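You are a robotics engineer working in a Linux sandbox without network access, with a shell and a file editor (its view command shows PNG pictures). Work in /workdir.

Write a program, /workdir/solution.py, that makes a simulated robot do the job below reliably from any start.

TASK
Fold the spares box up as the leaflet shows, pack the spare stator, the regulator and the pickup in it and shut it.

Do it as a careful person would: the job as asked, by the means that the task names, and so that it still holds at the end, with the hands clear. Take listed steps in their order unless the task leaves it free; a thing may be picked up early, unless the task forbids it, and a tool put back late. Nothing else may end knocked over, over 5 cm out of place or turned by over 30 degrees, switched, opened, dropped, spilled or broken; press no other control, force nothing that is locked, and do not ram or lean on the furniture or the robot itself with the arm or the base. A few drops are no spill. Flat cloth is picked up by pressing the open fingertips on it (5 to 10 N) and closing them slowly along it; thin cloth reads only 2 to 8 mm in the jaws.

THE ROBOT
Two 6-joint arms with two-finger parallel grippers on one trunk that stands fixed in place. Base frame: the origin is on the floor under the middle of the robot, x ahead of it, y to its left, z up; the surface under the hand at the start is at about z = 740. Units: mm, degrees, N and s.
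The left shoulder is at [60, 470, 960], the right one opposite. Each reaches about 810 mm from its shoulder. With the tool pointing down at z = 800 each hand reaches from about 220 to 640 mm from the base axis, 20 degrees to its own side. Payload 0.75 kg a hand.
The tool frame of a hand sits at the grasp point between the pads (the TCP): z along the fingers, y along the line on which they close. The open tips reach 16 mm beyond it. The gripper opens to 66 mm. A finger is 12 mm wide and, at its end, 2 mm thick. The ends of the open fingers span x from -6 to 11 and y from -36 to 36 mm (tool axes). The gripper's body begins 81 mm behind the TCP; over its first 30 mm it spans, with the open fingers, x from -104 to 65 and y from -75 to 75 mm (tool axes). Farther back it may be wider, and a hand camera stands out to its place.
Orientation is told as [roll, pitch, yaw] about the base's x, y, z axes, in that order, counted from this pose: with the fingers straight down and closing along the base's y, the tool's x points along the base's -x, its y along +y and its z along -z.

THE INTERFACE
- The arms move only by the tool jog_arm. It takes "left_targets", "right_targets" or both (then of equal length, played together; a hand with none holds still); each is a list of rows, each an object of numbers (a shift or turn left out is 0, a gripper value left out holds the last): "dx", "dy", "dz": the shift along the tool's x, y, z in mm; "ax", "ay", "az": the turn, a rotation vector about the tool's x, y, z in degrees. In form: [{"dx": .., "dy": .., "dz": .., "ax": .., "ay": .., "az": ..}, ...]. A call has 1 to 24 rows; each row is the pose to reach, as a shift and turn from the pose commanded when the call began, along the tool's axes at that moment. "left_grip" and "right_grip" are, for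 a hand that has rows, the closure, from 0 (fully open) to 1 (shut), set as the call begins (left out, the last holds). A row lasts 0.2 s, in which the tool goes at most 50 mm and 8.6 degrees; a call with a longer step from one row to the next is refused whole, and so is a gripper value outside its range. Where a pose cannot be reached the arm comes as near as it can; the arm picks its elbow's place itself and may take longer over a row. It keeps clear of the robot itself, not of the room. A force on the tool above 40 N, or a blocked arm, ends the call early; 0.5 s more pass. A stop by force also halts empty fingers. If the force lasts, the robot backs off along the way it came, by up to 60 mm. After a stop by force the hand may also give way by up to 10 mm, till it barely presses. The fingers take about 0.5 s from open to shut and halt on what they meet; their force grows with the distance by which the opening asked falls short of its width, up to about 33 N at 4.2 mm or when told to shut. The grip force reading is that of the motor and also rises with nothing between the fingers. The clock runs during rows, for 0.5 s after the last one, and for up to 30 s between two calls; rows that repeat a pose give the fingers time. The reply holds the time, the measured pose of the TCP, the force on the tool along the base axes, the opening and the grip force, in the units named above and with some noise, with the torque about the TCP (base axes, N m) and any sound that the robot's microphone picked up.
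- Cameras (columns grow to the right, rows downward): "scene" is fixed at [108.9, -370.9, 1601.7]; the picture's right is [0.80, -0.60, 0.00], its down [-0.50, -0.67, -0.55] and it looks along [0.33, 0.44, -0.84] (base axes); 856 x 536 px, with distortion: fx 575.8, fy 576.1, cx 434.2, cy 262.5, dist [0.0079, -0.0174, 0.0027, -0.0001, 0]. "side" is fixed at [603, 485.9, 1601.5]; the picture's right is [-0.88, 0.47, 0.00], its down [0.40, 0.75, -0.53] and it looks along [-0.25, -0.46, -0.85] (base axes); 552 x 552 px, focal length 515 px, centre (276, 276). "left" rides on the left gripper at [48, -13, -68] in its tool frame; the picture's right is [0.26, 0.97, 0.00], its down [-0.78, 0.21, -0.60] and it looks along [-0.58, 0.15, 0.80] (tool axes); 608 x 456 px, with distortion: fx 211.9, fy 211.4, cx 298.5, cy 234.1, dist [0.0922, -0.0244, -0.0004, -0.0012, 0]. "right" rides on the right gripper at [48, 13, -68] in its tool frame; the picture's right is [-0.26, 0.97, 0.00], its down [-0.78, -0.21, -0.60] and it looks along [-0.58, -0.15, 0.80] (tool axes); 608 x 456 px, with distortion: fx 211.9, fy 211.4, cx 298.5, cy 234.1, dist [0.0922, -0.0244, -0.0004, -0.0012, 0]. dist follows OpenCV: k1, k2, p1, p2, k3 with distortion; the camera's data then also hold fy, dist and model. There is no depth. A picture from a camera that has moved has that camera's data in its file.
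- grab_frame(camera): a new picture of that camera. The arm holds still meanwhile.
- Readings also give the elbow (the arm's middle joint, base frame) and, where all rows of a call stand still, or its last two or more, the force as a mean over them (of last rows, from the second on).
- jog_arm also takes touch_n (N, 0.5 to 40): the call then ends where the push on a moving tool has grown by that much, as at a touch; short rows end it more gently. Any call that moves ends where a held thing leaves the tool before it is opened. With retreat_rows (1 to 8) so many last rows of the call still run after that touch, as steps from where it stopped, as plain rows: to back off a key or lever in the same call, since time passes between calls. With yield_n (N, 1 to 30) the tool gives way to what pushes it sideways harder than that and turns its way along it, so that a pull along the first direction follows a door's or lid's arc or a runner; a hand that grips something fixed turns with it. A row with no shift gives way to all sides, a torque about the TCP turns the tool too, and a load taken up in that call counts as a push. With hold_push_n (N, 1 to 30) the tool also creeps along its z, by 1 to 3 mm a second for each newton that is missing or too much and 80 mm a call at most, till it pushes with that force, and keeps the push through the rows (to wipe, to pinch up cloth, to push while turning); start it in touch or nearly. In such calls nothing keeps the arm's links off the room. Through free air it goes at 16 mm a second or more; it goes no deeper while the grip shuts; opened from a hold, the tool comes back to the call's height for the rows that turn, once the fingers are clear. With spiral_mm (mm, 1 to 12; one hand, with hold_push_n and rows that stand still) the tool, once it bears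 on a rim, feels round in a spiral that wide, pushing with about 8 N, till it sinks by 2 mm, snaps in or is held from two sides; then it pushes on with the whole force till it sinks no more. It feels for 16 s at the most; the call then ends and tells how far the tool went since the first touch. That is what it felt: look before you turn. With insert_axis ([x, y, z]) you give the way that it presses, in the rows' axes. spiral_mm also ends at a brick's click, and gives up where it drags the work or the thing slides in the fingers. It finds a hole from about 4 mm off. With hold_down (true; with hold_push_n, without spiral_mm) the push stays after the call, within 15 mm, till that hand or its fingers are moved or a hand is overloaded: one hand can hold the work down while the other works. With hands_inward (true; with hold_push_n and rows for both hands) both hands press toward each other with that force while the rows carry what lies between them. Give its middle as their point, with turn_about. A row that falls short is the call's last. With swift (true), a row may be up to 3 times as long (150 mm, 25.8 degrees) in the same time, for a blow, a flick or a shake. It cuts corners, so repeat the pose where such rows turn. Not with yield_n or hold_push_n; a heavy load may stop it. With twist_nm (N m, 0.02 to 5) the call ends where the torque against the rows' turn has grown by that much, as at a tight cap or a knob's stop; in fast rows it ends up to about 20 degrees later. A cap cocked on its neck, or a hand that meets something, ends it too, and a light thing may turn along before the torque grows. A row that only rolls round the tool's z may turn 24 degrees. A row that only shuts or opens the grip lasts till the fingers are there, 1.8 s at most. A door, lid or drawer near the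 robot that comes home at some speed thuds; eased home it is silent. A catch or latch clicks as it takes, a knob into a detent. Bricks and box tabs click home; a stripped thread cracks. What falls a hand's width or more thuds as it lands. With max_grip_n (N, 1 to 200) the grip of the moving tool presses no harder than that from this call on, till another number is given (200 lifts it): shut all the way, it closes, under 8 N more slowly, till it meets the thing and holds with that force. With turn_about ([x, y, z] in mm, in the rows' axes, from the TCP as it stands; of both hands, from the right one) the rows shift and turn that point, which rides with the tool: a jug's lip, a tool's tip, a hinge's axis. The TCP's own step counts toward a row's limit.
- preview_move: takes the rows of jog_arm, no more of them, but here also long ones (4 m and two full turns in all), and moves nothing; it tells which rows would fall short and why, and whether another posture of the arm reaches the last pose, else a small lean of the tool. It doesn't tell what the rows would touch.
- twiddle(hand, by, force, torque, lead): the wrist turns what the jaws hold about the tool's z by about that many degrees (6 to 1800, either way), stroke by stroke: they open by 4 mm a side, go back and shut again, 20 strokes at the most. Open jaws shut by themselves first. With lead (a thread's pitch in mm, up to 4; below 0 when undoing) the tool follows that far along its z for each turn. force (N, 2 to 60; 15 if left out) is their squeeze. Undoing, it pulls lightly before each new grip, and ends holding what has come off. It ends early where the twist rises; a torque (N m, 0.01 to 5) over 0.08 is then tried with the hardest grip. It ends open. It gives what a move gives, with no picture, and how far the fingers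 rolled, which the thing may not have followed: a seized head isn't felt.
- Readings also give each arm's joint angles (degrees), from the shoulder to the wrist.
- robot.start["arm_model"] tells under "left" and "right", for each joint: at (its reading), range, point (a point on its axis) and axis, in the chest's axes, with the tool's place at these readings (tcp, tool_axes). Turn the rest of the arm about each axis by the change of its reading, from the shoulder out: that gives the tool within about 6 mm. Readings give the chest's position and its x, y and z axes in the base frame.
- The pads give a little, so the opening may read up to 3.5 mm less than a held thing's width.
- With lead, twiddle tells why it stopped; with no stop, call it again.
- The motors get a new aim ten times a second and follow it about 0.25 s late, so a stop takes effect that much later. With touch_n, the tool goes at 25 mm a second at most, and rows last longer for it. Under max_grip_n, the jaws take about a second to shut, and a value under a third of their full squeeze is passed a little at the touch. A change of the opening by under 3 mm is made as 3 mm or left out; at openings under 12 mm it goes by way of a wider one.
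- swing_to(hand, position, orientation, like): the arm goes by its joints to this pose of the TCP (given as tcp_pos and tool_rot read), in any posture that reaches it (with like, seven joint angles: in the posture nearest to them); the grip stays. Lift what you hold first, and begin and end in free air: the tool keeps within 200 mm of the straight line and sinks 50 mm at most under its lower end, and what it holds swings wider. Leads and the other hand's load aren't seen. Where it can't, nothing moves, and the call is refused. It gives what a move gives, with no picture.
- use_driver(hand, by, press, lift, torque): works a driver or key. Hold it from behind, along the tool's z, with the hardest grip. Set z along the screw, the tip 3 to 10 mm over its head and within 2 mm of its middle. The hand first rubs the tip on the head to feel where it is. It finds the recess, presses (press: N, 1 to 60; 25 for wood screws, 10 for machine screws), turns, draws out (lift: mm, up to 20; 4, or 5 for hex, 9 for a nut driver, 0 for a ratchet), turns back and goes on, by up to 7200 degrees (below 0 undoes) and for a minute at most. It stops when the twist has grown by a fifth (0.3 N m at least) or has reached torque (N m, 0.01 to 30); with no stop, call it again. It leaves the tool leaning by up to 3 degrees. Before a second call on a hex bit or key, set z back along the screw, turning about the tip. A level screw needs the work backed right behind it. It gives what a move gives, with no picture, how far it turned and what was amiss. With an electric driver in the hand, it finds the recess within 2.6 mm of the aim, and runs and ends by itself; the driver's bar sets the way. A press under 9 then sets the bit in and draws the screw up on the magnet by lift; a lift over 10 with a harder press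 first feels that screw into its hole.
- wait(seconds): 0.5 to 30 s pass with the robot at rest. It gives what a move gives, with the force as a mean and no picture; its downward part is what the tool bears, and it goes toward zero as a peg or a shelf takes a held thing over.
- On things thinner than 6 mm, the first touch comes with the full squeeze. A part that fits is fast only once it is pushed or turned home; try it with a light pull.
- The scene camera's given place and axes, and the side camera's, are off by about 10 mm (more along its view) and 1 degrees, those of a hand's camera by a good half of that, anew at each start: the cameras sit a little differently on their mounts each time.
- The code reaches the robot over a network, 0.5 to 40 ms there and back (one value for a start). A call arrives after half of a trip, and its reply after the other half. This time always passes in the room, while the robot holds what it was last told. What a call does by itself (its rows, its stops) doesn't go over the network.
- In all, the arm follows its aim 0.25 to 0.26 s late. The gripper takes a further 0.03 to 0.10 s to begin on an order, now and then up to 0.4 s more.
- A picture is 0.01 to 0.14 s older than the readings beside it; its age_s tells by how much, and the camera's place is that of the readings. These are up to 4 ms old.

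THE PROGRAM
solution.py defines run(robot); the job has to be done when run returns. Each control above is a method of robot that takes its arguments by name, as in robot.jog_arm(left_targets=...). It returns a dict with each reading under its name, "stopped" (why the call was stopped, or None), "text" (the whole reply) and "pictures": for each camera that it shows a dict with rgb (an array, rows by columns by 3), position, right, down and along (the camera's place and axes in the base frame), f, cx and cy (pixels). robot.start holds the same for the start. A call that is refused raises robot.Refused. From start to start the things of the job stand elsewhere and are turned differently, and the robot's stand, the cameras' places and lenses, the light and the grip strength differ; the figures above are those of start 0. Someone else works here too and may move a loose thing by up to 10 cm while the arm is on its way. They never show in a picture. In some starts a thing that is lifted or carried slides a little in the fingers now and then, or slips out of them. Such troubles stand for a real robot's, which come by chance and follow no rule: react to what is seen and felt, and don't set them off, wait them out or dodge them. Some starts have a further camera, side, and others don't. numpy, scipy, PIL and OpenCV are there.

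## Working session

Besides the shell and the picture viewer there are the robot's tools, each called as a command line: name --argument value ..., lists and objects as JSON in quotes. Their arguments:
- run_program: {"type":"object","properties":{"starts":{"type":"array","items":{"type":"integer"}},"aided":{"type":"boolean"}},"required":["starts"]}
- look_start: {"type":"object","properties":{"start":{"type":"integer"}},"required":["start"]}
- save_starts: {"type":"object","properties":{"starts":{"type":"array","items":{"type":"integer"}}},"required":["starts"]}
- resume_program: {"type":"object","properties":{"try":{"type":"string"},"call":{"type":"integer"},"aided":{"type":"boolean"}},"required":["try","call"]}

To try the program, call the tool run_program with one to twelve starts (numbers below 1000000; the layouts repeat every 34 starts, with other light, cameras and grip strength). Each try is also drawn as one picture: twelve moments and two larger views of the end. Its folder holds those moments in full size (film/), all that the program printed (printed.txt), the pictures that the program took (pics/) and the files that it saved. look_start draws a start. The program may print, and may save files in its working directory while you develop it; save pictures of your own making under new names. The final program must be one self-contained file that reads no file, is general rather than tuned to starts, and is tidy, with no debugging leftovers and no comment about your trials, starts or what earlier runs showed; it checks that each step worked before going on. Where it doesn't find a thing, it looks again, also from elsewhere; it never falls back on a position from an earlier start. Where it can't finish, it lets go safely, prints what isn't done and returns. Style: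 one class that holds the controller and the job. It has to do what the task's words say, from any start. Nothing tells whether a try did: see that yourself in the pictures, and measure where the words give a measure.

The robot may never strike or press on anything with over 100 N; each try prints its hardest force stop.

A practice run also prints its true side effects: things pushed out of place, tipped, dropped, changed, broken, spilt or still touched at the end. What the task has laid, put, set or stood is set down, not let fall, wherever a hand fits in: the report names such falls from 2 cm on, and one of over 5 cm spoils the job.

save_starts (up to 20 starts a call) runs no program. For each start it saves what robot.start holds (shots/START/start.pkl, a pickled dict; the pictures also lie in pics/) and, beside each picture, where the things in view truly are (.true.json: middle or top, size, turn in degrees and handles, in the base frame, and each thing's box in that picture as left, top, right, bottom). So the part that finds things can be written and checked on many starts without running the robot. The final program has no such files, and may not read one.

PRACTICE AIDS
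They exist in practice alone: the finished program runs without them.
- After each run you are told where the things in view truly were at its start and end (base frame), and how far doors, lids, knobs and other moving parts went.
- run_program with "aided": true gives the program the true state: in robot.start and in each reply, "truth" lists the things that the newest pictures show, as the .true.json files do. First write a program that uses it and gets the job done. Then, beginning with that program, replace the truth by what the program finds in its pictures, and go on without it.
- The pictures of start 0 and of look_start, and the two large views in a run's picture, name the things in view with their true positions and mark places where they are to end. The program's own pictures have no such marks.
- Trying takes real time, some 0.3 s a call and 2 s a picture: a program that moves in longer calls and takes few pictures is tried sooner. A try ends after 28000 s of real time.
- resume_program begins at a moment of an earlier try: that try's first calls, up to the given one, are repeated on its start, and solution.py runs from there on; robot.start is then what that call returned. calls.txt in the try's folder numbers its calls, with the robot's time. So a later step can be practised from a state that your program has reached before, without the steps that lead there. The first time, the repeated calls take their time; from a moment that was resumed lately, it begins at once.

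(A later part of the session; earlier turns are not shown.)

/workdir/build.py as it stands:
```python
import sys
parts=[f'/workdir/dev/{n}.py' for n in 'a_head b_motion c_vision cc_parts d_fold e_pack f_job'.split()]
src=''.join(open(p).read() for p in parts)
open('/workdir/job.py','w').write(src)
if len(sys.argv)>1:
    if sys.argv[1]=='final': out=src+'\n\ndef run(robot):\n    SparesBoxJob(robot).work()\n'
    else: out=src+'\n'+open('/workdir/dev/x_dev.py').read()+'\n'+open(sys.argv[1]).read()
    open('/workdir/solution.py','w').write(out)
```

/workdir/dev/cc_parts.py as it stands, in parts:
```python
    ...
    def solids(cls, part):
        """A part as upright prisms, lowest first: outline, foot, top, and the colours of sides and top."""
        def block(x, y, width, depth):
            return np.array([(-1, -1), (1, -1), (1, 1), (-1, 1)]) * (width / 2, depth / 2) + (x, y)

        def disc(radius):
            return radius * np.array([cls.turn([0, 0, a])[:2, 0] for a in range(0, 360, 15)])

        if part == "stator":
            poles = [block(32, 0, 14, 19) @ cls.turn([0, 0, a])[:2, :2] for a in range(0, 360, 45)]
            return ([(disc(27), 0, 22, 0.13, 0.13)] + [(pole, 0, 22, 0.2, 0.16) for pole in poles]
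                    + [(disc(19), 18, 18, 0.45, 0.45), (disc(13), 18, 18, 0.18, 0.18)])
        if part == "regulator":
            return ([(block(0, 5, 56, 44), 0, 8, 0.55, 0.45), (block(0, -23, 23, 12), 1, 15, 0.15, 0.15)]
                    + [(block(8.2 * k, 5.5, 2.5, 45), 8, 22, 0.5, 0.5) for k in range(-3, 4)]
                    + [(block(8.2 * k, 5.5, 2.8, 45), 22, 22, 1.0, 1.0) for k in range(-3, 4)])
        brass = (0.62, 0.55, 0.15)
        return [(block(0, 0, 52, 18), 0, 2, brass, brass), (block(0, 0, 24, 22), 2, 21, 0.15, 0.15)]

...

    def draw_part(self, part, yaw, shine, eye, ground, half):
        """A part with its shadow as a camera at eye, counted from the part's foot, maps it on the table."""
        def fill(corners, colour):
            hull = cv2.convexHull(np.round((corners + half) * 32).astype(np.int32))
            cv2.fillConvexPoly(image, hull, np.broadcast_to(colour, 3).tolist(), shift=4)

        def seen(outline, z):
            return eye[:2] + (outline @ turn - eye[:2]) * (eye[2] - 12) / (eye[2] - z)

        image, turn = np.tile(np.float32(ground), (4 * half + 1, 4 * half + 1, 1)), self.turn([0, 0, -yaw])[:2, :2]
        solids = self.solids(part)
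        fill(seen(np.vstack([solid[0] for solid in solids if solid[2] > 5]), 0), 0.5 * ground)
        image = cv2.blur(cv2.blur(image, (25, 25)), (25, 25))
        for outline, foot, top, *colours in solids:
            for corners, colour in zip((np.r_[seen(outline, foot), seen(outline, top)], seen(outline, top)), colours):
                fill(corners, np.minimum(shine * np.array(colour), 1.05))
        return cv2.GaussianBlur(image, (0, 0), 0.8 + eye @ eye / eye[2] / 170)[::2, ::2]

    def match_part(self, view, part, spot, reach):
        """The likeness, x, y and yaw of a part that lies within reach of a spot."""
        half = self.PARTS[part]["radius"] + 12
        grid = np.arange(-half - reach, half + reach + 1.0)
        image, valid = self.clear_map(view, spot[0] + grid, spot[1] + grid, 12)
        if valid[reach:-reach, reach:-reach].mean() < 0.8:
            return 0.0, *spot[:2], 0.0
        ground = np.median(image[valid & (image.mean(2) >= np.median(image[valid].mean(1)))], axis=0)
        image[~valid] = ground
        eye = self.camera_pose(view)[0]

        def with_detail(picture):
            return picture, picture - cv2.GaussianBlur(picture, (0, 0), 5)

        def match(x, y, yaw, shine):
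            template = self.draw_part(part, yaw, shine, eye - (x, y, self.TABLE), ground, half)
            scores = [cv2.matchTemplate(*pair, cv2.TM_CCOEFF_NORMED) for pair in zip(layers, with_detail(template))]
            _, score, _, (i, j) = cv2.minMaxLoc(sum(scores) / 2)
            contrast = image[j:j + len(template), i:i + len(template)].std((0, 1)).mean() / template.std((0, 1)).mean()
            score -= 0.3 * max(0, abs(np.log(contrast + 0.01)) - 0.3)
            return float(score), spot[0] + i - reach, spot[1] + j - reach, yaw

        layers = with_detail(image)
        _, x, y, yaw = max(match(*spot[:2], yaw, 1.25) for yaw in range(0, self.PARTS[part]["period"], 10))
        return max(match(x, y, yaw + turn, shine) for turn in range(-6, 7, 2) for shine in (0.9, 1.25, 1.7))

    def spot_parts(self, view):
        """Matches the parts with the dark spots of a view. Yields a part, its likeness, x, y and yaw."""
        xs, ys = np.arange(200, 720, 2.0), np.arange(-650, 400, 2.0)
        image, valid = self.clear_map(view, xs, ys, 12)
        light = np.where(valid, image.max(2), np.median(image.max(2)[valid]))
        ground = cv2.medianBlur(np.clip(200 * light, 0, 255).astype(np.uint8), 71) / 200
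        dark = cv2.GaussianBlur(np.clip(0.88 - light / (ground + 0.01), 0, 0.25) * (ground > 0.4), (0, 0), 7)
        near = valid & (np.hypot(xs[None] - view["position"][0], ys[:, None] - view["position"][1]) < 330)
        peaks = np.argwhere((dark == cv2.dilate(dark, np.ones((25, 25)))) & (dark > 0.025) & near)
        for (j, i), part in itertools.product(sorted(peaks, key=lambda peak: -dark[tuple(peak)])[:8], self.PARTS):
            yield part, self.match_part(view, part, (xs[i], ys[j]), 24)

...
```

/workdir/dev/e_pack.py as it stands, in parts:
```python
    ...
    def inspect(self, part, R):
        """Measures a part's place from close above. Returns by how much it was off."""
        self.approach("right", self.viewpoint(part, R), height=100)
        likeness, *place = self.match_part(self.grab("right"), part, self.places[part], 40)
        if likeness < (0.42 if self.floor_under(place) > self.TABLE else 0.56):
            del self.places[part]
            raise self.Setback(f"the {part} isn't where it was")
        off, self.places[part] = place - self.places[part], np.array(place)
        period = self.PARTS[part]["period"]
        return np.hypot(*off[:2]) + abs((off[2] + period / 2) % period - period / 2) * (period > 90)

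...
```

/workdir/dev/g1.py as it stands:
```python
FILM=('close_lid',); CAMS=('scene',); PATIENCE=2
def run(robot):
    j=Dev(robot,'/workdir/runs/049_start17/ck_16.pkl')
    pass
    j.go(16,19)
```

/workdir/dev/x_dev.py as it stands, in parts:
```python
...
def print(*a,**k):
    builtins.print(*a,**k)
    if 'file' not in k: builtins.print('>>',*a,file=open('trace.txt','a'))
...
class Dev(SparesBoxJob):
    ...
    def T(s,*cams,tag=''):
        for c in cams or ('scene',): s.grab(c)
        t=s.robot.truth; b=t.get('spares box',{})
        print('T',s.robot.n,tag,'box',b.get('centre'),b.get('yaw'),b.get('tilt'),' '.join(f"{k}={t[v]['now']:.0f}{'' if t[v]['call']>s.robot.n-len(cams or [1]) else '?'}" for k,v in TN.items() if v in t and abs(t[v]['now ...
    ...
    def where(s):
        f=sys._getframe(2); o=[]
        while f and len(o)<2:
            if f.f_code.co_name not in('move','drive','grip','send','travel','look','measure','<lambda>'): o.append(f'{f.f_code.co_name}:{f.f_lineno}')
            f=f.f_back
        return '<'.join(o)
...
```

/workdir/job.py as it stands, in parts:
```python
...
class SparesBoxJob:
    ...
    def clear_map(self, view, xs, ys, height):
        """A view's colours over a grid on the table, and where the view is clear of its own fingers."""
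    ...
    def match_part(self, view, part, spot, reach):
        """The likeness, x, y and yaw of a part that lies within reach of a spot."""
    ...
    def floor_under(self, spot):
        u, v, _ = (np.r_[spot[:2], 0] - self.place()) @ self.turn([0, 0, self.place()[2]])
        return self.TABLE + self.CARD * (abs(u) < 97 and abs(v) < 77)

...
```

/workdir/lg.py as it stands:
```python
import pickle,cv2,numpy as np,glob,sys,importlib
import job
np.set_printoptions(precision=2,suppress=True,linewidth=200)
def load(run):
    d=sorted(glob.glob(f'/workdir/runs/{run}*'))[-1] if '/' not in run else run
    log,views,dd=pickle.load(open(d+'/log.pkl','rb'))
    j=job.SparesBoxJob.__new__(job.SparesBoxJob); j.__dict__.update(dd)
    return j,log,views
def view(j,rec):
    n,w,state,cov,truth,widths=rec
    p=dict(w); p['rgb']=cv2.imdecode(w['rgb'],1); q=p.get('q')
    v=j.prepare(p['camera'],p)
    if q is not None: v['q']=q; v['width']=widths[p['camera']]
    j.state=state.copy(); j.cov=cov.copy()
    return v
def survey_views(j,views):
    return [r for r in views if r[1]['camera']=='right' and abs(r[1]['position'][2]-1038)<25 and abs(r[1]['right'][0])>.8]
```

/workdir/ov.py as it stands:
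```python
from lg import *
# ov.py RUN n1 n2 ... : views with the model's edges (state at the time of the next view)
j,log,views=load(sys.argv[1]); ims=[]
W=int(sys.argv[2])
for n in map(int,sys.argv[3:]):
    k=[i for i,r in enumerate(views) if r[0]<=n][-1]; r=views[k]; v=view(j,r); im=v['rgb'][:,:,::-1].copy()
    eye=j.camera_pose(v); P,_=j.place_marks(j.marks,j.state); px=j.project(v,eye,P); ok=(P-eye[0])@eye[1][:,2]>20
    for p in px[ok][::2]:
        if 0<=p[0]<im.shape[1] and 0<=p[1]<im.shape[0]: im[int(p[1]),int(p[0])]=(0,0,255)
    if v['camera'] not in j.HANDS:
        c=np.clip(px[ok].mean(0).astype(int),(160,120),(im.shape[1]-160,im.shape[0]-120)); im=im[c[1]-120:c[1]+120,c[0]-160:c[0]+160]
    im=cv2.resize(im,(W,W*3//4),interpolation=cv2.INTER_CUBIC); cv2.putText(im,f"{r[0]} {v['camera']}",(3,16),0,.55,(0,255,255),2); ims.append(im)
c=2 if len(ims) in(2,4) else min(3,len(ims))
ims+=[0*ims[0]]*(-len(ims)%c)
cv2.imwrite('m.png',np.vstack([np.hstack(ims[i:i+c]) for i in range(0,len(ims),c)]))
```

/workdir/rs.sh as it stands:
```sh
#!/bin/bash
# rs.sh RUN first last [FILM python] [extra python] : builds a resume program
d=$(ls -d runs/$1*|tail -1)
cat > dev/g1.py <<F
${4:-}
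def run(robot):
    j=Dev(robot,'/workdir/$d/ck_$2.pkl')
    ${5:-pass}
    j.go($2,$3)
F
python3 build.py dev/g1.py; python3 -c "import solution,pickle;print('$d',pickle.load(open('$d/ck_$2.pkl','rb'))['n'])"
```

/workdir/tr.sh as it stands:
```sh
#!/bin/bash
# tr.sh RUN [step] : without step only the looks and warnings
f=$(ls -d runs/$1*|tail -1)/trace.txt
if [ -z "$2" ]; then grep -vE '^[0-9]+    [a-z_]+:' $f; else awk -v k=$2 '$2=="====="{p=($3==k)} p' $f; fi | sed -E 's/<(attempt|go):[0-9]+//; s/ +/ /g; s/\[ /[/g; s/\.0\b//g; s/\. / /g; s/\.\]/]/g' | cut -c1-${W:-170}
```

resume_program --try "049_start17" --call 695 --aided true

```text
start 17: the program ran to its end; ended at 1209 s after 119 calls; force stops 0; side effects: none; picture: runs/050_start17/film.png
truly, at the start (base frame, mm): spares box middle [483.0, 232.0, 741.0], turned 6.0 degrees; spare stator middle [539.0, -62.0, 753.0], turned 159.0 degrees; spares box inside top [483.0, 234.0, 743.0], turned 6.0 degrees; regulator middle [327.0, -107.0, 751.0], turned 111.0 degrees; pickup middle [362.0, -26.0, 750.0], turned -175.0 degrees; spares box left front ear middle [373.0, 117.0, 741.0], turned to -0.0 degrees (shut 90.0, open 0.0); spares box inner wall middle [501.0, 74.0, 741.0], turned to -0.0 degrees (shut 90.0, open 0.0); spares box left side middle [362.0, 219.0, 741.0], turned to 0.0 degrees (shut 90.0, open 0.0); spares box wall top middle [498.0, 102.0, 741.0], turned to -0.0 degrees (shut 90.0, open 0.0); spares box front wall middle [494.0, 131.0, 741.0], turned to -0.0 degrees (shut 90.0, open 0.0); spares box left back ear middle [351.0, 320.0, 741.0], turned to 0.0 degrees (shut 90.0, open 0.0); spares box back wall middle [472.0, 334.0, 741.0], turned to -0.0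 degrees (shut 90.0, open 0.0); spares box left lid wing middle [351.0, 421.0, 741.0], turned to 0.0 degrees (shut 90.0, open 0.0); spares box right front ear middle [616.0, 144.0, 741.0], turned to -0.0 degrees (shut 90.0, open 0.0); spares box lid middle [462.0, 430.0, 741.0], turned to 0.0 degrees (shut 90.0, open 0.0); spares box right side middle [605.0, 246.0, 741.0], turned to 0.0 degrees (shut 90.0, open 0.0)
truly, at the end (base frame, mm): spares box middle [399.0, -86.0, 741.0], turned -2.0 degrees; spare stator middle [356.0, -83.0, 756.0], turned 156.0 degrees; spares box inside top [399.0, -84.0, 743.0], turned -2.0 degrees; regulator middle [441.0, -76.0, 754.0], turned 87.0 degrees; pickup middle [437.0, -126.0, 753.0], turned 178.0 degrees; primer brush middle [611.0, -586.0, 745.0], turned -179.0 degrees; primer bottle middle [545.0, -525.0, 785.0], turned -90.0 degrees; nozzle middle [460.0, -545.0, 764.0], turned 90.0 degrees; nozzle middle [460.0, -495.0, 764.0], turned 90.0 degrees; nozzle middle [460.0, -595.0, 764.0], turned 90.0 degrees; nozzle middle [460.0, -645.0, 764.0], turned 90.0 degrees; spares box lid flap middle [403.0, 40.0, 916.0], turned to 87.1 degrees (shut 90.0, open 0.0); spare tube middle [379.0, -573.0, 751.0], turned 93.0 degrees; nozzle cap middle [376.0, -504.0, 757.0], turned 93.0 degrees; spares box lid middle [404.0, 46.0, 841.0], turned to 43.6 degrees (shut 90.0, open 0.0); spares box left lid wing middle [310.0, 32.0, 848.0], turned to 88.0 degrees (shut 90.0, open 0.0)
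truly, parts that move: spares box left front ear turns from 90 (shut) to 0 (open) degrees: -0 at the start, -78.9 to 162.7 on the way, 89.6 at the end; spares box inner wall turns from 90 (shut) to 0 (open) degrees: -0 at the start, -0 to 108.1 on the way, 97.9 at the end; spares box left side turns from 90 (shut) to 0 (open) degrees: 0 at the start, 0 to 162.1 on the way, 90 at the end; spares box wall top turns from 90 (shut) to 0 (open) degrees: -0 at the start, -0.4 to 98.4 on the way, 81.1 at the end; spares box front wall turns from 90 (shut) to 0 (open) degrees: -0 at the start, -2.4 to 90.6 on the way, 89.5 at the end; spares box left back ear turns from 90 (shut) to 0 (open) degrees: 0 at the start, -78.9 to 163.3 on the way, 89.2 at the end; spares box back wall turns from 90 (shut) to 0 (open) degrees: -0 at the start, -2.1 to 82.9 on the way, 35 at the end; spares box left lid wing turns from 90 (shut) to 0 (open) degrees: 0 at the start, 0 to 170.6 on the way, 88 at the end
Trying to pack the pickup: the pickup isn't where it was.
Trying to pack the pickup: the pickup isn't where it was.
GAVE UP 18 enough 814
```

```bash
cd /workdir; W=150 ./tr.sh 050_start17 | head -40;  cat > t25.py <<'E'
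from lg import *
j,log,views=load(sys.argv[1]); ims=[]; part=sys.argv[2]; N={'stator':'spare stator'}.get(part,part)
om=cv2.matchTemplate; last=[]
def mt(a,b,m): last.append((a,b)); return om(a,b,m)
cv2.matchTemplate=mt
for r in views:
    if r[0] in map(int,sys.argv[3:]) and r[1]['camera']=='right':
        v=view(j,r); c=r[4][N]; m=j.match_part(v,part,c['centre'][:2],24); print(r[0],np.array(m),c['centre'],c['yaw'])
        g=np.arange(-76,77.); raw,valid=j.clear_map(v,c['centre'][0]+g,c['centre'][1]+g,12); raw[~valid,0]+=.3
        ims.append(cv2.resize(np.clip(raw*230,0,255).astype(np.uint8)[:,:,::-1],None,fx=2,fy=2))
cv2.imwrite('m.png',np.hstack(ims))
E
python3 t25.py 050_start17 pickup $(grep "P pickup" runs/050_start17/trace.txt | cut -d' ' -f1)
```

```text
695 ===== 16 pack the stator ('stator',) 978.6 22:15
701 P stator 0.71 [542 -264] err 0,2,0 tilt 0
709 L pack:1317 2 81 0.4 [396.7 -83.9 -1.9] [399, -86] -2 
718 P stator 0.56 [354 -82] err -2,1,22 tilt 0
718 ===== 17 pack the regulator ('regulator',) 1006 22:33
724 P regulator 0.69 [343 -262] err 0,0,2 tilt 0
733 L pack:1317 2 84 0.31 [395.7 -85.4 -1.8] [399, -86] -2 
742 P regulator 0.76 [439 -75] err -2,1,1 tilt 0
742 ===== 18 pack the pickup ('pickup',) 1036.2 22:53
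748 P pickup 0.87 [442 -251] err 0,2,0 tilt 0
757 L pack:1317 2 80 0.33 [396.3 -83.9 -1.2] [399, -86] -2 
768 P pickup 0.26 [479 -149] err 42,-23,-90 tilt 0
>> Trying to pack the pickup: the pickup isn't where it was.
768 LETGO None
776 L search:855<relocate:878 4 300 0.54 [398.4 -82.7 -1.8] [399, -86] -2 
776 L search:855<relocate:878 4 301 0.54 [398.4 -82.6 -1.8] [399, -86] -2 
787 S regulator 0.50 [291 30] err -150,106,17 tilt 0 | pickup 0.49 [497 -160] err 60,-34,8 tilt 0 | stator 0.47 [475 1] err 119,84,-5 tilt 0
795 S regulator 0.61 [441 -76] err 0,0,-3 tilt 0 | pickup 0.49 [497 -160] err 60,-34,8 tilt 0 | stator 0.47 [475 1] err 119,84,-5 tilt 0
807 S pickup 0.63 [626 -521] err 189,-395,14 tilt 0 | regulator 0.61 [441 -76] err 0,0,-3 tilt 0 | stator 0.47 [475 1] err 119,84,-5 tilt 0
814 P pickup 0.20 [627 -533] err 190,-407,6 tilt 0
>> Trying to pack the pickup: the pickup isn't where it was.
814 LETGO None
>> GAVE UP 18 enough 814
748 [   0.87  442.   -251.      4.  ] [442.0, -253.0, 750.0] -176.0
768 [   0.21  413.   -146.     88.  ] [437.0, -126.0, 753.0] 178.0
814 [   0.  437. -126.    0.] [437.0, -126.0, 753.0] 178.0
```

View /workdir/m.png

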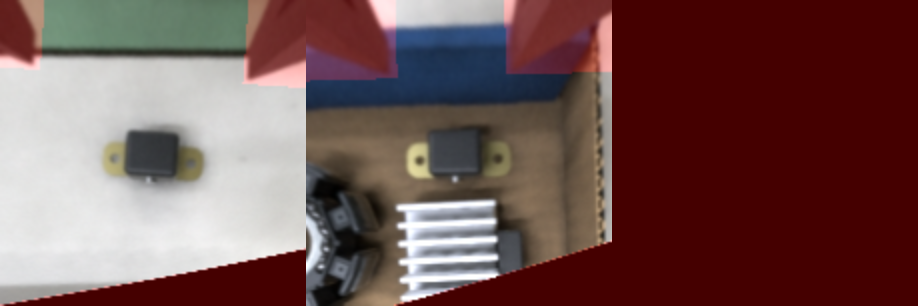

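```bash
cd /workdir; python3 - <<'E'
p='dev/cc_parts.py'; s=open(p).read()
s=s.replace('''    def draw_part(self, part, yaw, shine, eye, ground, half):
        """A part with its shadow as a camera at eye, counted from the part's foot, maps it on the table."""''','''    def parts_map(self, view, xs, ys):
        """A map at the parts' height, where it is clear, and where it shows neither card nor a packed part."""
        image, valid = self.clear_map(view, xs, ys, 12)
        red, green, blue = np.moveaxis(image + 0.01, -1, 0)
        plain = valid & ((red < 1.3 * blue) | (green > 0.84 * red)) & (blue < 1.6 * red)
        for part in self.packed:
            x, y, _ = self.places[part]
            plain &= np.hypot(xs[None] - x, ys[:, None] - y) > self.PARTS[part]["radius"] + 1
        return image, valid, plain

    def draw_part(self, part, yaw, shine, eye, ground, shadow, half):
        """A part with its shadow as a camera at eye, counted from the part's foot, maps it on the table."""''')
s=s.replace("0), 0.5 * ground)","0), shadow * ground)")
s=s.replace('''                fill(corners, np.minimum(shine * np.array(colour), 1.05))''','''                fill(corners, np.minimum(shine * np.array(colour), 1.05) if colour else shadow ** 2 * ground)''')
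s=s.replace("(disc(13), 18, 18, 0.18, 0.18)","(disc(13), 18, 18, None, None)")
s=s.replace('''        image, valid = self.clear_map(view, spot[0] + grid, spot[1] + grid, 12)
        if valid[reach:-reach, reach:-reach].mean() < 0.8:
            return 0.0, *spot[:2], 0.0
        ground = np.median(image[valid & (image.mean(2) >= np.median(image[valid].mean(1)))], axis=0)
        image[~valid] = ground
''','''        image, valid, plain = self.parts_map(view, spot[0] + grid, spot[1] + grid)
        if valid[reach:-reach, reach:-reach].mean() < 0.8 or plain.sum() < 300:
            return 0.0, *spot[:2], 0.0
        if self.floor_under(spot) > self.TABLE:
            ground, shadow = np.array([0.8, 0.6, 0.4]), 1.0
        else:
            ground, shadow = np.median(image[plain & (image.mean(2) >= np.median(image[plain].mean(1)))], axis=0), 0.5
        image[~plain] = ground
''')
s=s.replace("self.TABLE), ground, half)","self.TABLE), ground, shadow, half)")
s=s.replace('''        image, valid = self.clear_map(view, xs, ys, 12)
        light = np.where(valid, image.max(2), np.median(image.max(2)[valid]))
''','''        image, valid, plain = self.parts_map(view, xs, ys)
        light = np.where(plain, image.max(2), np.percentile(image.max(2)[valid], 70))
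''')
open(p,'w').write(s)
E
python3 build.py; cat > t26.py <<'E'
from lg import *
N={'stator':'spare stator','regulator':'regulator','pickup':'pickup'}
j,log,views=load(sys.argv[1]); T=views[-1][4]
for n,part,packed in ((718,'stator',()),(742,'regulator',('stator',)),(768,'pickup',('stator','regulator'))):
    r=[r for r in views if r[0]==n][0]; v=view(j,r); j.packed=set(packed); c=r[4][N[part]]
    print(part,np.array(j.match_part(v,part,c['centre'][:2],40))-(0,*c['centre'][:2],c['yaw']))
for part,packed in (('stator',('regulator','pickup')),('regulator',('stator',)),('pickup',('stator','regulator'))):
    j.packed=set(packed); j.places={k:np.array([*T[N[k]]['centre'][:2],0]) for k in N}; M=[]
    for r in survey_views(j,views)[:8]: M+=[m for k,m in j.spot_parts(view(j,r)) if k==part]
    c=T[N[part]]['centre']; print(part,[(round(m[0],2),int(m[1]-c[0]),int(m[2]-c[1])) for m in sorted(M)[::-1][:6]])
E
python3 t26.py 050_start17
```

```text
stator [   0.52   -2.      2.   -134.  ]
regulator [ 0.69 -1.    1.   -1.  ]
pickup [   0.4    0.     0.  -180. ]
stator [(0.52, 1, 3), (0.52, 1, 3), (0.5, -1, 5), (0.47, 0, 3), (0.47, 1, 4), (0.47, 0, 4)]
regulator [(0.46, 1, 3), (0.46, -1, 4), (0.45, -1, 4), (0.43, 176, -216), (0.41, 90, 66), (0.39, 81, 114)]
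pickup [(0.5, 3, 1), (0.49, 1, 1), (0.46, 79, 102), (0.45, -211, -78), (0.45, 1, 0), (0.44, -213, -154)]
```

```bash
cd /workdir; cat >> t26.py <<'E'
om=cv2.matchTemplate; last=[]
def mt(a,b,m): last.append((a,b)); return om(a,b,m)
cv2.matchTemplate=mt; ims=[]
for n,part,packed in ((718,'stator',()),(742,'regulator',('stator',)),(768,'pickup',('stator','regulator'))):
    r=[r for r in views if r[0]==n][0]; v=view(j,r); j.packed=set(packed); c=r[4][N[part]]; j.match_part(v,part,c['centre'][:2],10)
    a,b=last[-22]; ims.append(np.vstack([cv2.resize(np.clip(x*230,0,255).astype(np.uint8)[:,:,::-1],(260,260)) for x in (a[10:-10,10:-10],b)]))
cv2.imwrite('m.png',np.hstack(ims))
E
python3 t26.py 050_start17 >/dev/null
```

```text
(no output)
```

View /workdir/m.png

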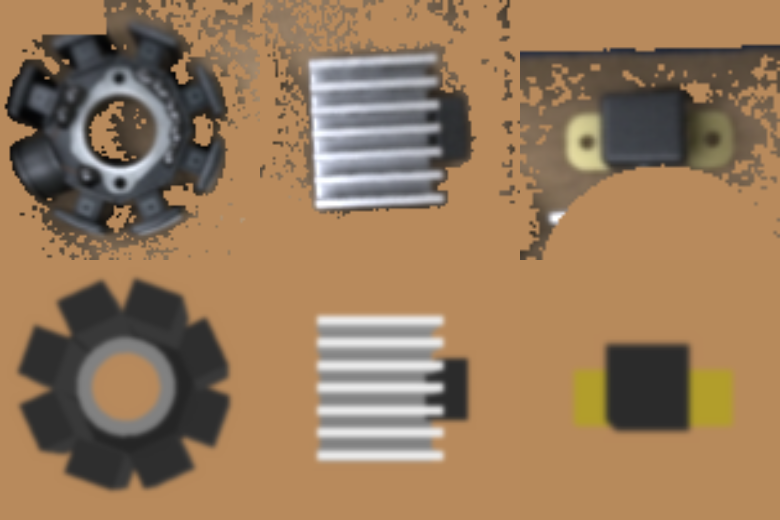

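```bash
cd /workdir; python3 - <<'E'
p='dev/cc_parts.py'; s=open(p).read()
s=s.replace('''        plain = valid & ((red < 1.3 * blue) | (green > 0.84 * red)) & (blue < 1.6 * red)
''','''        card = valid & (red > 1.22 * blue)
        if card.sum() > 1500:
            card &= green < red * (np.median(green[card] / red[card]) + 0.09)
            valid_parts = ~card & (blue < 1.6 * red)
            plain = cv2.morphologyEx(np.uint8(valid & valid_parts), cv2.MORPH_OPEN, np.ones((3, 3))) > 0
        else:
            plain = valid.copy()
'''.replace("valid_parts = ~card & (blue < 1.6 * red)\n            plain = cv2.morphologyEx(np.uint8(valid & valid_parts),","plain = cv2.morphologyEx(np.uint8(valid & ~card & (blue < 1.6 * red)),"))
s=s.replace("np.array([0.8, 0.6, 0.4]), 1.0","np.array([0.62, 0.48, 0.34]), 1.0")
s=s.replace("brass = (0.62, 0.55, 0.15)","brass = (0.6, 0.56, 0.28)")
open(p,'w').write(s)
E
python3 build.py; python3 t26.py 050_start17; cat > t22.py <<'E'
from lg import *
import time
N={'stator':'spare stator','regulator':'regulator','pickup':'pickup'}
for run in sys.argv[1:]:
    j,log,views=load(run); j.packed=set()
    recs=survey_views(j,views)[:4]; T=recs[-1][4]; t=time.time()
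    M=[x for r in recs for x in j.spot_parts(view(j,r))]; o=f'{run} {time.time()-t:.0f}s'
    for k in N:
        c=T[N[k]]['centre']; d=lambda m:np.hypot(m[1]-c[0],m[2]-c[1])
        o+=f" | {k} {max([m[0] for p,m in M if p==k and d(m)<15]+[0]):.2f} false {max([m[0] for p,m in M if p==k and d(m)>15]+[0]):.2f}"
    print(o)
E
python3 t22.py 046_start0 046_start5 049_start0 049_start17 049_start9
```

```text
stator [   0.63   -2.      2.   -134.  ]
regulator [ 0.8 -2.   1.  -1. ]
pickup [   0.65   -1.      1.   -180.  ]
stator [(0.68, 1, 2), (0.68, 1, 2), (0.64, 0, 4), (0.63, 0, 2), (0.58, 0, 5), (0.56, -2, 3)]
regulator [(0.84, -1, 2), (0.82, -1, 2), (0.76, -1, 3), (0.66, -2, 3), (0.65, -1, 3), (0.59, -2, 3)]
pickup [(0.79, 1, 1), (0.69, 1, 1), (0.68, 0, 2), (0.53, 1, 6), (0.46, -228, -153), (0.45, -211, -78)]
046_start0 9s | stator 0.86 false 0.34 | regulator 0.71 false 0.52 | pickup 0.91 false 0.40
046_start5 9s | stator 0.86 false 0.33 | regulator 0.85 false 0.50 | pickup 0.83 false 0.44
049_start0 9s | stator 0.86 false 0.28 | regulator 0.64 false 0.48 | pickup 0.92 false 0.36
049_start17 20s | stator 0.87 false 0.42 | regulator 0.88 false 0.62 | pickup 0.92 false 0.47
049_start9 10s | stator 0.82 false 0.36 | regulator 0.87 false 0.47 | pickup 0.79 false 0.40
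```

```bash
cd /workdir; sed -i 's/likeness < (0.42 if/likeness < (0.46 if/' dev/e_pack.py; ./rs.sh 049_start17 16 19 "FILM=('close_lid',); CAMS=('scene',); PATIENCE=1"
```

```text
runs/049_start17 695
```

resume_program --try "049_start17" --call 695 --aided true

```text
start 17: the program ran to its end; ended at 1130 s after 124 calls; force stops 0; side effects: none; picture: runs/051_start17/film.png
truly, at the start (base frame, mm): spares box middle [483.0, 232.0, 741.0], turned 6.0 degrees; spare stator middle [539.0, -62.0, 753.0], turned 159.0 degrees; spares box inside top [483.0, 234.0, 743.0], turned 6.0 degrees; regulator middle [327.0, -107.0, 751.0], turned 111.0 degrees; pickup middle [362.0, -26.0, 750.0], turned -175.0 degrees; spares box left front ear middle [373.0, 117.0, 741.0], turned to -0.0 degrees (shut 90.0, open 0.0); spares box inner wall middle [501.0, 74.0, 741.0], turned to -0.0 degrees (shut 90.0, open 0.0); spares box left side middle [362.0, 219.0, 741.0], turned to 0.0 degrees (shut 90.0, open 0.0); spares box wall top middle [498.0, 102.0, 741.0], turned to -0.0 degrees (shut 90.0, open 0.0); spares box front wall middle [494.0, 131.0, 741.0], turned to -0.0 degrees (shut 90.0, open 0.0); spares box left back ear middle [351.0, 320.0, 741.0], turned to 0.0 degrees (shut 90.0, open 0.0); spares box back wall middle [472.0, 334.0, 741.0], turned to -0.0 degrees (shut 90.0, open 0.0); spares box left lid wing middle [351.0, 421.0, 741.0], turned to 0.0 degrees (shut 90.0, open 0.0); spares box right front ear middle [616.0, 144.0, 741.0], turned to -0.0 degrees (shut 90.0, open 0.0); spares box lid middle [462.0, 430.0, 741.0], turned to 0.0 degrees (shut 90.0, open 0.0); spares box right side middle [605.0, 246.0, 741.0],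 turned to 0.0 degrees (shut 90.0, open 0.0)
truly, at the end (base frame, mm): spares box middle [397.0, -87.0, 741.0], turned -2.0 degrees; spare stator middle [356.0, -85.0, 756.0], turned 156.0 degrees; spares box inside top [397.0, -86.0, 743.0], turned -2.0 degrees; regulator middle [441.0, -78.0, 754.0], turned 87.0 degrees; pickup middle [436.0, -130.0, 753.0], turned 178.0 degrees; spares box wall top middle [395.0, -161.0, 793.0], turned to 81.3 degrees (shut 90.0, open 0.0); spares box front wall middle [395.0, -164.0, 767.0], turned to 89.5 degrees (shut 90.0, open 0.0); spares box inner wall middle [395.0, -157.0, 768.0], turned to 97.8 degrees (shut 90.0, open 0.0); spares box lid flap middle [398.0, -41.0, 914.0], turned to 86.8 degrees (shut 90.0, open 0.0); nozzle cap middle [376.0, -504.0, 757.0], turned 93.0 degrees; nozzle cap middle [310.0, -504.0, 757.0], turned 90.0 degrees; spares box left side middle [301.0, -84.0, 767.0], turned to 89.9 degrees (shut 90.0, open 0.0); nozzle middle [460.0, -495.0, 764.0], turned 90.0 degrees; spares box left lid wing middle [306.0, -17.0, 848.0], turned to 88.0 degrees (shut 90.0, open 0.0); spares box right side middle [494.0, -90.0, 767.0], turned to 89.9 degrees (shut 90.0, open 0.0); spares box lid middle [400.0, 0.0, 850.0], turned to 54.4 degrees (shut 90.0, open 0.0)
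truly, parts that move: spares box left front ear turns from 90 (shut) to 0 (open) degrees: -0 at the start, -0 to -0 on the way, -0 at the end; spares box inner wall turns from 90 (shut) to 0 (open) degrees: -0 at the start, -0 to 98 on the way, 97.8 at the end; spares box left side turns from 90 (shut) to 0 (open) degrees: 0 at the start, 0 to 90 on the way, 89.9 at the end; spares box wall top turns from 90 (shut) to 0 (open) degrees: -0 at the start, -0 to 81.3 on the way, 81.3 at the end; spares box front wall turns from 90 (shut) to 0 (open) degrees: -0 at the start, -0 to 90.1 on the way, 89.5 at the end; spares box left back ear turns from 90 (shut) to 0 (open) degrees: 0 at the start, 0 to 90 on the way, 88.7 at the end; spares box back wall turns from 90 (shut) to 0 (open) degrees: -0 at the start, -0 to 90.5 on the way, 52.2 at the end; spares box left lid wing turns from 90 (shut) to 0 (open) degrees: 0 at the start, 0 to 88 on the way, 88 at the end
Trying to shut the box: the lid isn't down.
GAVE UP 19 enough 819
```

```bash
cd /workdir; W=170 ./tr.sh 051_start17 19 | sed 's/<shut:[0-9]*//' | head -70; python3 ov.py 051_start17 400 $(W=170 ./tr.sh 051_start17 19 | grep " T " | cut -d' ' -f1 | tail -12)
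```

```text
759 ===== 19 shut the box () 1057.9 36:01
771 L close_lid:1361 2 100 0.54 [395.8 -83.1 -1.9] [399, -86] -2 
772 close_lid:1362 r tip [-0.2 -86.7 30.9] miss [0.1 0.8 1.1] F [-2 -2 2] w 0
773 T [399, -86, 741] -2 0 inner=98 back=35 lid=44 wing-=88 wing+=88 flap=87
775 close_lid:1364 r tip [0.1 -78.2 33.4] miss [-0.1 -0.8 -1.4] F [-2 -3 2] w 0
776 T [399, -83, 741] -2 0 
777 close_lid:1365 l tip [-30.9 140.3 19.2] miss [-0.5 -1.2 1.5] F [-3 3 2] w 65.9
778 T [399, -83, 741] -2 0 
779 close_lid:1368 l tip [-33.6 94.8 41 ] miss [2.2 2.6 -0.7] F [-3 6 2] w 65.9
780 T [399, -83, 741] -2 0 back=90
782 close_lid:1370 l tip [-0.1 60.2 69.3] miss [0 0.5 -2.9] F [3 3 -2] w 65.9
783 T [399, -84, 741] -2 0 
784 close_lid:1373 l tip [-2.3 57.5 66.5] miss [2.2 0.7 -2.4] F [-3 6 -0] w 65.9
785 T [399, -84, 741] -2 0 lid=51
786 close_lid:1373 l tip [-1.3 55.3 61.3] miss [1.2 0.5 0.3] F [-3 7 2] w 65.9
787 T [399, -84, 741] -2 0 lid=60
788 close_lid:1373 l tip [-1 53.4 59.1] miss [0.9 0.7 0.3] F [-3 7 2] w 65.9
789 T [399, -84, 741] -2 0 lid=66
790 close_lid:1374 r tip [-0.7 -92.8 74 ] miss [0.6 0.8 0 ] F [2 1 -2] w 0
791 T [397, -87, 741] -2 0 
795 L close_lid:1375 4 237 0.45 [396.3 -84.7 -1.6] [397, -87] -2 lid=68/66 back=89/90
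796 close_lid:1376 r tip [1.1 -61.4 73.5] miss [-1.2 1.4 0.5] F [-3 -3 2] w 0
797 T [397, -87, 741] -2 0 flap=108
798 close_lid:1377 l tip [-4.1 50 52.3] miss [4 1 1.6] F [-4 6 2] w 65.9
798 close_lid:1377 r tip [1.3 -63.7 60.8] miss [-1.4 1.7 1.2] F [1 -1 1] w 0
799 T [397, -87, 741] -2 0 back=88 lid=82
800 close_lid:1378 r tip [0.4 -100 70.9] miss [-0.5 -0 -0.9] F [3 1 -2] w 0
801 T [397, -87, 741] -2 0 flap=94
802 close_lid:1380 l tip [-4.9 47 48.9] miss [4.9 2.8 1.7] F [-4 5 2] w 65.9
803 T [397, -87, 741] -2 0 back=90 lid=86
804 close_lid:1380 l tip [-5.6 46 44.4] miss [5.6 3 3.4] F [-4 5 3] w 65.9
805 T [397, -87, 741] -2 0 lid=92 flap=88
806 close_lid:1380 l tip [-5.2 45.9 45.8] miss [5.2 2.8 0.4] F [-4 8 9] w 65.5
807 T [397, -87, 741] -2 0 
808 close_lid:1380 l tip [-5 45.7 46.7] miss [5 2.8 -1.7] F [-5 9 18] w 65.5
809 T [397, -87, 741] -2 0 
810 close_lid:1382 l tip [-3.6 136.5 124 ] miss [3.5 2 1 ] F [5 -4 -0] w 65.9
811 T [397, -87, 741] -2 0 back=52 lid=54
819 L shut:1529 4 275 0.51 [396.6 -84.8 -1.6] [397, -87] -2 back=20/52 lid=90/54
>> Trying to shut the box: the lid isn't down.
819 LETGO None
>> GAVE UP 19 enough 819
```

View /workdir/m.png

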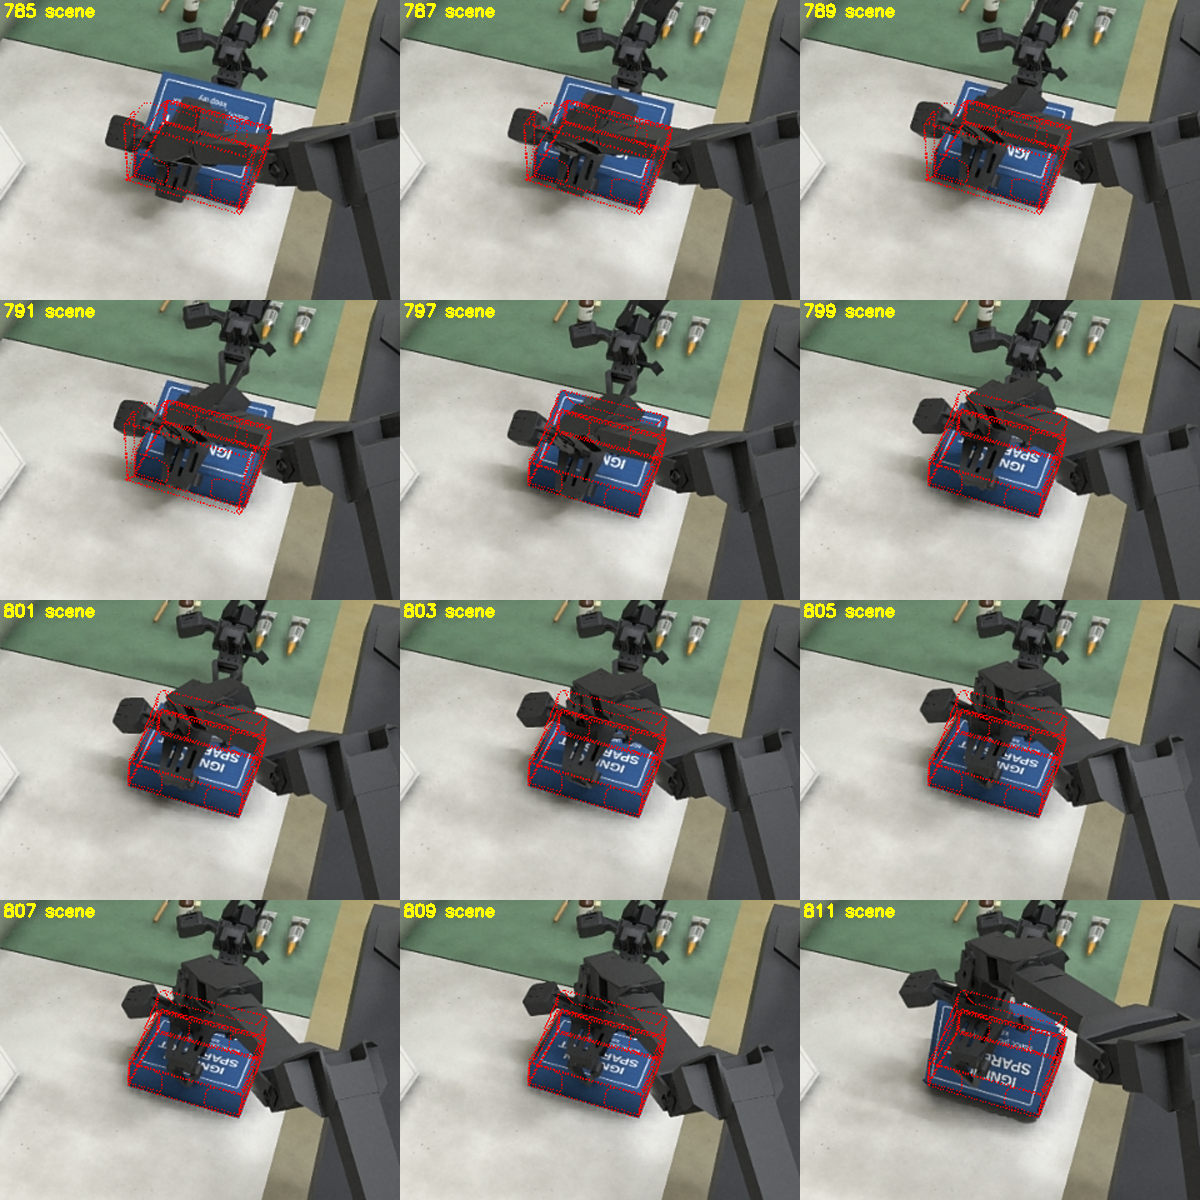

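```bash
cd /workdir; for r in 040 041 042 043 044 045; do echo == $r; grep -E "^T" runs/${r}_start5/printed.txt | tail -4 | cut -c1-190; done; grep -hoE "(flap|wing[+-])=[0-9]+" runs/045_start5/printed.txt | tr '\n' ' ' | cut -c1-400; tail -30 dev/e15.py
```

```text
== 040
T 595  box [399.0, -75.0, 741.0] 3.0 0 back=12 lid=93
T 597  box [399.0, -77.0, 741.0] 2.0 0 back ear-=91 back ear+=91 back=13
T 599  box [402.0, -82.0, 741.0] 0.0 0 
Traceback (most recent call last):
== 041
T 610  box [401.0, -79.0, 741.0] 2.0 0 back=79 lid=44
T 612  box [401.0, -79.0, 741.0] 2.0 0 back=85 lid=36 flap=91
T 614  box [401.0, -79.0, 741.0] 2.0 0 back ear-=91 back ear+=91 back=90 lid=28 flap=95
T 616  box [402.0, -80.0, 741.0] 2.0 0 back ear-=102 back ear+=102
== 042
T 714  box [404.0, -108.0, 741.0] -1.0 0 flap=113
T 717  box [404.0, -108.0, 741.0] -1.0 0 back=54 flap=118
T 720  box [404.0, -109.0, 741.0] -1.0 0 lid=52 flap=88
T 723  box [404.0, -109.0, 741.0] -1.0 0 back=34 lid=49
== 043
T 717  box [419.0, -96.0, 741.0] -2.0 0 lid=71 flap=51
T 720  box [421.0, -92.0, 741.0] -1.0 0 back=87 lid=90 flap=-20
T 723  box [420.0, -92.0, 741.0] -2.0 0 lid=92 flap=-43
T 727  box [418.0, -86.0, 741.0] -1.0 0 back=52 lid=54 wing-=85 flap=-9
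== 044
T 719  box [403.0, -134.0, 741.0] -4.0 0 
T 722  box [403.0, -135.0, 741.0] -4.0 0 back=86
T 725  box [403.0, -135.0, 741.0] -4.0 0 
T 729  box [403.0, -135.0, 741.0] -4.0 0 back=48 lid=51
== 045
T 725  box [401.0, -87.0, 741.0] 1.0 0 lid=90 flap=91
T 728  box [401.0, -87.0, 741.0] 1.0 0 lid=92 flap=89
T 731  box [401.0, -87.0, 741.0] 1.0 0 
T 735  box [401.0, -87.0, 741.0] 1.0 0 back=88
wing-=86 wing+=88 flap=107 flap=98 flap=96 flap=91 flap=89 
def run(robot):
    j=Dev(robot,'/workdir/runs/040_start5/ck_lidajar.pkl')
    try:
        j.raise_back('left',0.4)
        j.rise('right',120); j.park('left')
        j.state[j.slot['back']]=44; j.state[j.slot['lid']]=46
        j.look({'back':(30,60),'lid':(30,60)}); j.ck('backup')
        h='right'
        for n,turn,off,w,z,goal,gy in (('spare stator',0,25,44,9,(-42,0),-90),('regulator',90,0,66,6,(45,12),0),('pickup',0,0,66,7,(40,-42),-90)):
            j.grab('scene'); t=j.robot.truth[n]; c=np.array(t['centre'][:2],float)
            yaw=-90 if off else (t['yaw']+90*(n!='regulator')*0+90-gy+90)%180-90+gy
            spot=c+off*j.tool(yaw)[:2,1]
            j.grip(h,w); j.approach(h,j.tip_pose(spot,45,yaw)); j.settle(h); j.grab(h)
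            j.move({h:[j.tip_pose(spot,z,yaw)]},free=True); j.grab(h); j.grip(h,0); j.H(h,n); 
            j.move({h:[j.tip_pose(spot,z+75,yaw)]},step=12,free=True); j.H(h,'up'); j.grab(h); print(j.robot.truth[n])
            R=j.tool(gy); g=np.r_[goal,0]+off*R[:,1]
            j.move({h:[j.at(g+(0,0,z+75),R)]},step=20,free=True); j.settle(h,within=2)
            j.move({h:[j.at(g+(0,0,z+12),R)]},free=True); j.H(h,'low')
            j.move({h:[j.at(g+(0,0,z+1),R)]*2},step=4,push={h:(0,0,-3)}); j.H(h,'set'); j.grab(h); print(j.robot.truth[n])
            j.grip(h,min(w,j.reading['right_width']+12)); j.rise(h,90); j.T(h); t=j.robot.truth[n]; b=j.robot.truth['spares box']
            print(n,j.turn([0,0,-b['yaw']])@(np.array(t['centre'])-b['centre']),t['yaw'],t['tilt'])
        j.look({'back':(30,60),'lid':(30,60)}); j.ck('packed')
        j.shut()
    finally: j.dump()
```

```bash
cd /workdir; python3 - <<'E'
import pickle,glob
for r in ('045_start5','044_start5','040_start5'):
    d=pickle.load(open(f'runs/{r}/log.pkl','rb'))
    V=d[1]
    out=[]
    for v in V:
        t=v[4] if isinstance(v,tuple) else None
        if t and 'lid flap' in t: out.append((v[0],)+tuple(round(t[k]['now'],1) for k in ('back wall','lid','lid flap','left lid wing','right lid wing','left side','right side','inner wall','wall top','front wall')))
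    print(r); last=None
    for o in out:
        if o[1:]!=last and (r[:3]=='045' or o is out[0]): print('  ',o)
        last=o[1:]
from lg import *
j,log,views=load('051_start17'); last=None
for v in views:
    t=v[4]; o=tuple(round(t[k]['now'],1) for k in ('back wall','lid','lid flap','left lid wing','right lid wing','left side','right side','inner wall','wall top','front wall'))
    if o!=last and v[0]>795: print(v[0],o)
    last=o
E
```

```text
045_start5
   (683, 33.6, 45.9, 87.1, 84.8, 85.8, 88.7, 89.7, 99.1, 79.9, 89.5)
   (689, 33.2, 45.9, 87.1, 84.8, 85.8, 88.7, 89.7, 99.1, 79.9, 89.5)
   (693, 90.5, 45.1, 87.1, 84.8, 86.4, 88.7, 89.7, 99.1, 79.9, 89.6)
   (696, 90.5, 45.1, 87.1, 84.7, 86.4, 88.7, 89.7, 99.1, 79.9, 89.6)
   (698, 90.5, 52.2, 87.1, 86.5, 87.6, 88.7, 89.7, 99.1, 79.9, 89.6)
   (699, 90.5, 52.3, 87.1, 86.5, 87.6, 88.7, 89.7, 99.1, 79.9, 89.6)
   (701, 90.5, 59.0, 87.1, 86.7, 87.7, 88.7, 89.7, 99.1, 79.9, 89.6)
   (704, 90.5, 64.1, 87.1, 86.9, 87.7, 88.7, 89.7, 99.1, 79.9, 89.6)
   (705, 90.5, 64.2, 87.1, 86.9, 87.7, 88.7, 89.7, 99.1, 79.9, 89.6)
   (707, 90.2, 64.4, 87.1, 86.9, 87.7, 88.7, 89.7, 99.1, 79.9, 89.5)
   (712, 90.2, 64.4, 107.1, 86.9, 87.7, 88.7, 89.7, 99.1, 80.0, 89.5)
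   (713, 90.2, 64.4, 107.2, 86.9, 87.7, 88.7, 89.7, 99.1, 80.0, 89.5)
   (715, 90.4, 77.4, 107.5, 87.4, 87.8, 88.7, 89.7, 99.1, 80.0, 89.5)
   (718, 90.5, 77.4, 97.6, 87.4, 87.8, 88.7, 89.7, 99.1, 80.0, 89.5)
   (721, 90.5, 82.7, 95.6, 87.6, 87.9, 88.9, 89.7, 99.1, 80.0, 89.5)
   (724, 90.5, 89.5, 90.8, 87.8, 87.9, 89.2, 89.7, 99.1, 80.0, 89.5)
   (725, 90.5, 89.6, 90.7, 87.8, 87.9, 89.2, 89.7, 99.1, 80.0, 89.5)
   (727, 90.5, 92.2, 88.7, 87.9, 88.0, 89.5, 89.7, 99.1, 80.0, 89.5)
   (730, 90.5, 92.1, 88.7, 87.9, 88.0, 89.5, 89.7, 99.1, 80.0, 89.5)
   (731, 90.5, 92.1, 88.7, 88.0, 88.0, 89.5, 89.7, 99.1, 80.0, 89.5)
   (733, 87.5, 91.9, 87.7, 87.9, 87.9, 89.5, 89.7, 99.1, 80.0, 89.5)
044_start5
   (681, 33.6, 45.9, 87.1, 84.8, 85.8, 88.7, 89.7, 99.1, 79.9, 89.5)
040_start5
   (575, 0.1, -0.0, 86.8, 84.9, 85.8, 88.7, 89.7, 99.2, 79.9, 89.5)
797 (90.2, 66.0, 108.5, 88.0, 88.0, 90.0, 89.9, 97.8, 81.3, 89.5)
799 (87.8, 81.9, 107.4, 88.0, 88.0, 90.0, 89.9, 97.8, 81.3, 89.5)
801 (88.0, 81.8, 94.1, 88.0, 88.0, 90.0, 89.9, 97.8, 81.3, 89.5)
803 (90.3, 85.6, 93.9, 88.0, 88.0, 90.0, 89.9, 97.8, 81.3, 89.5)
805 (90.5, 92.2, 88.1, 88.0, 88.0, 90.0, 89.9, 97.8, 81.3, 89.5)
807 (90.5, 92.2, 88.2, 88.0, 88.0, 90.0, 89.9, 97.8, 81.3, 89.5)
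809 (90.5, 92.1, 88.2, 88.0, 88.0, 90.0, 89.9, 97.8, 81.3, 89.5)
811 (52.2, 54.4, 86.8, 88.0, 88.0, 89.9, 89.9, 97.8, 81.3, 89.5)
```

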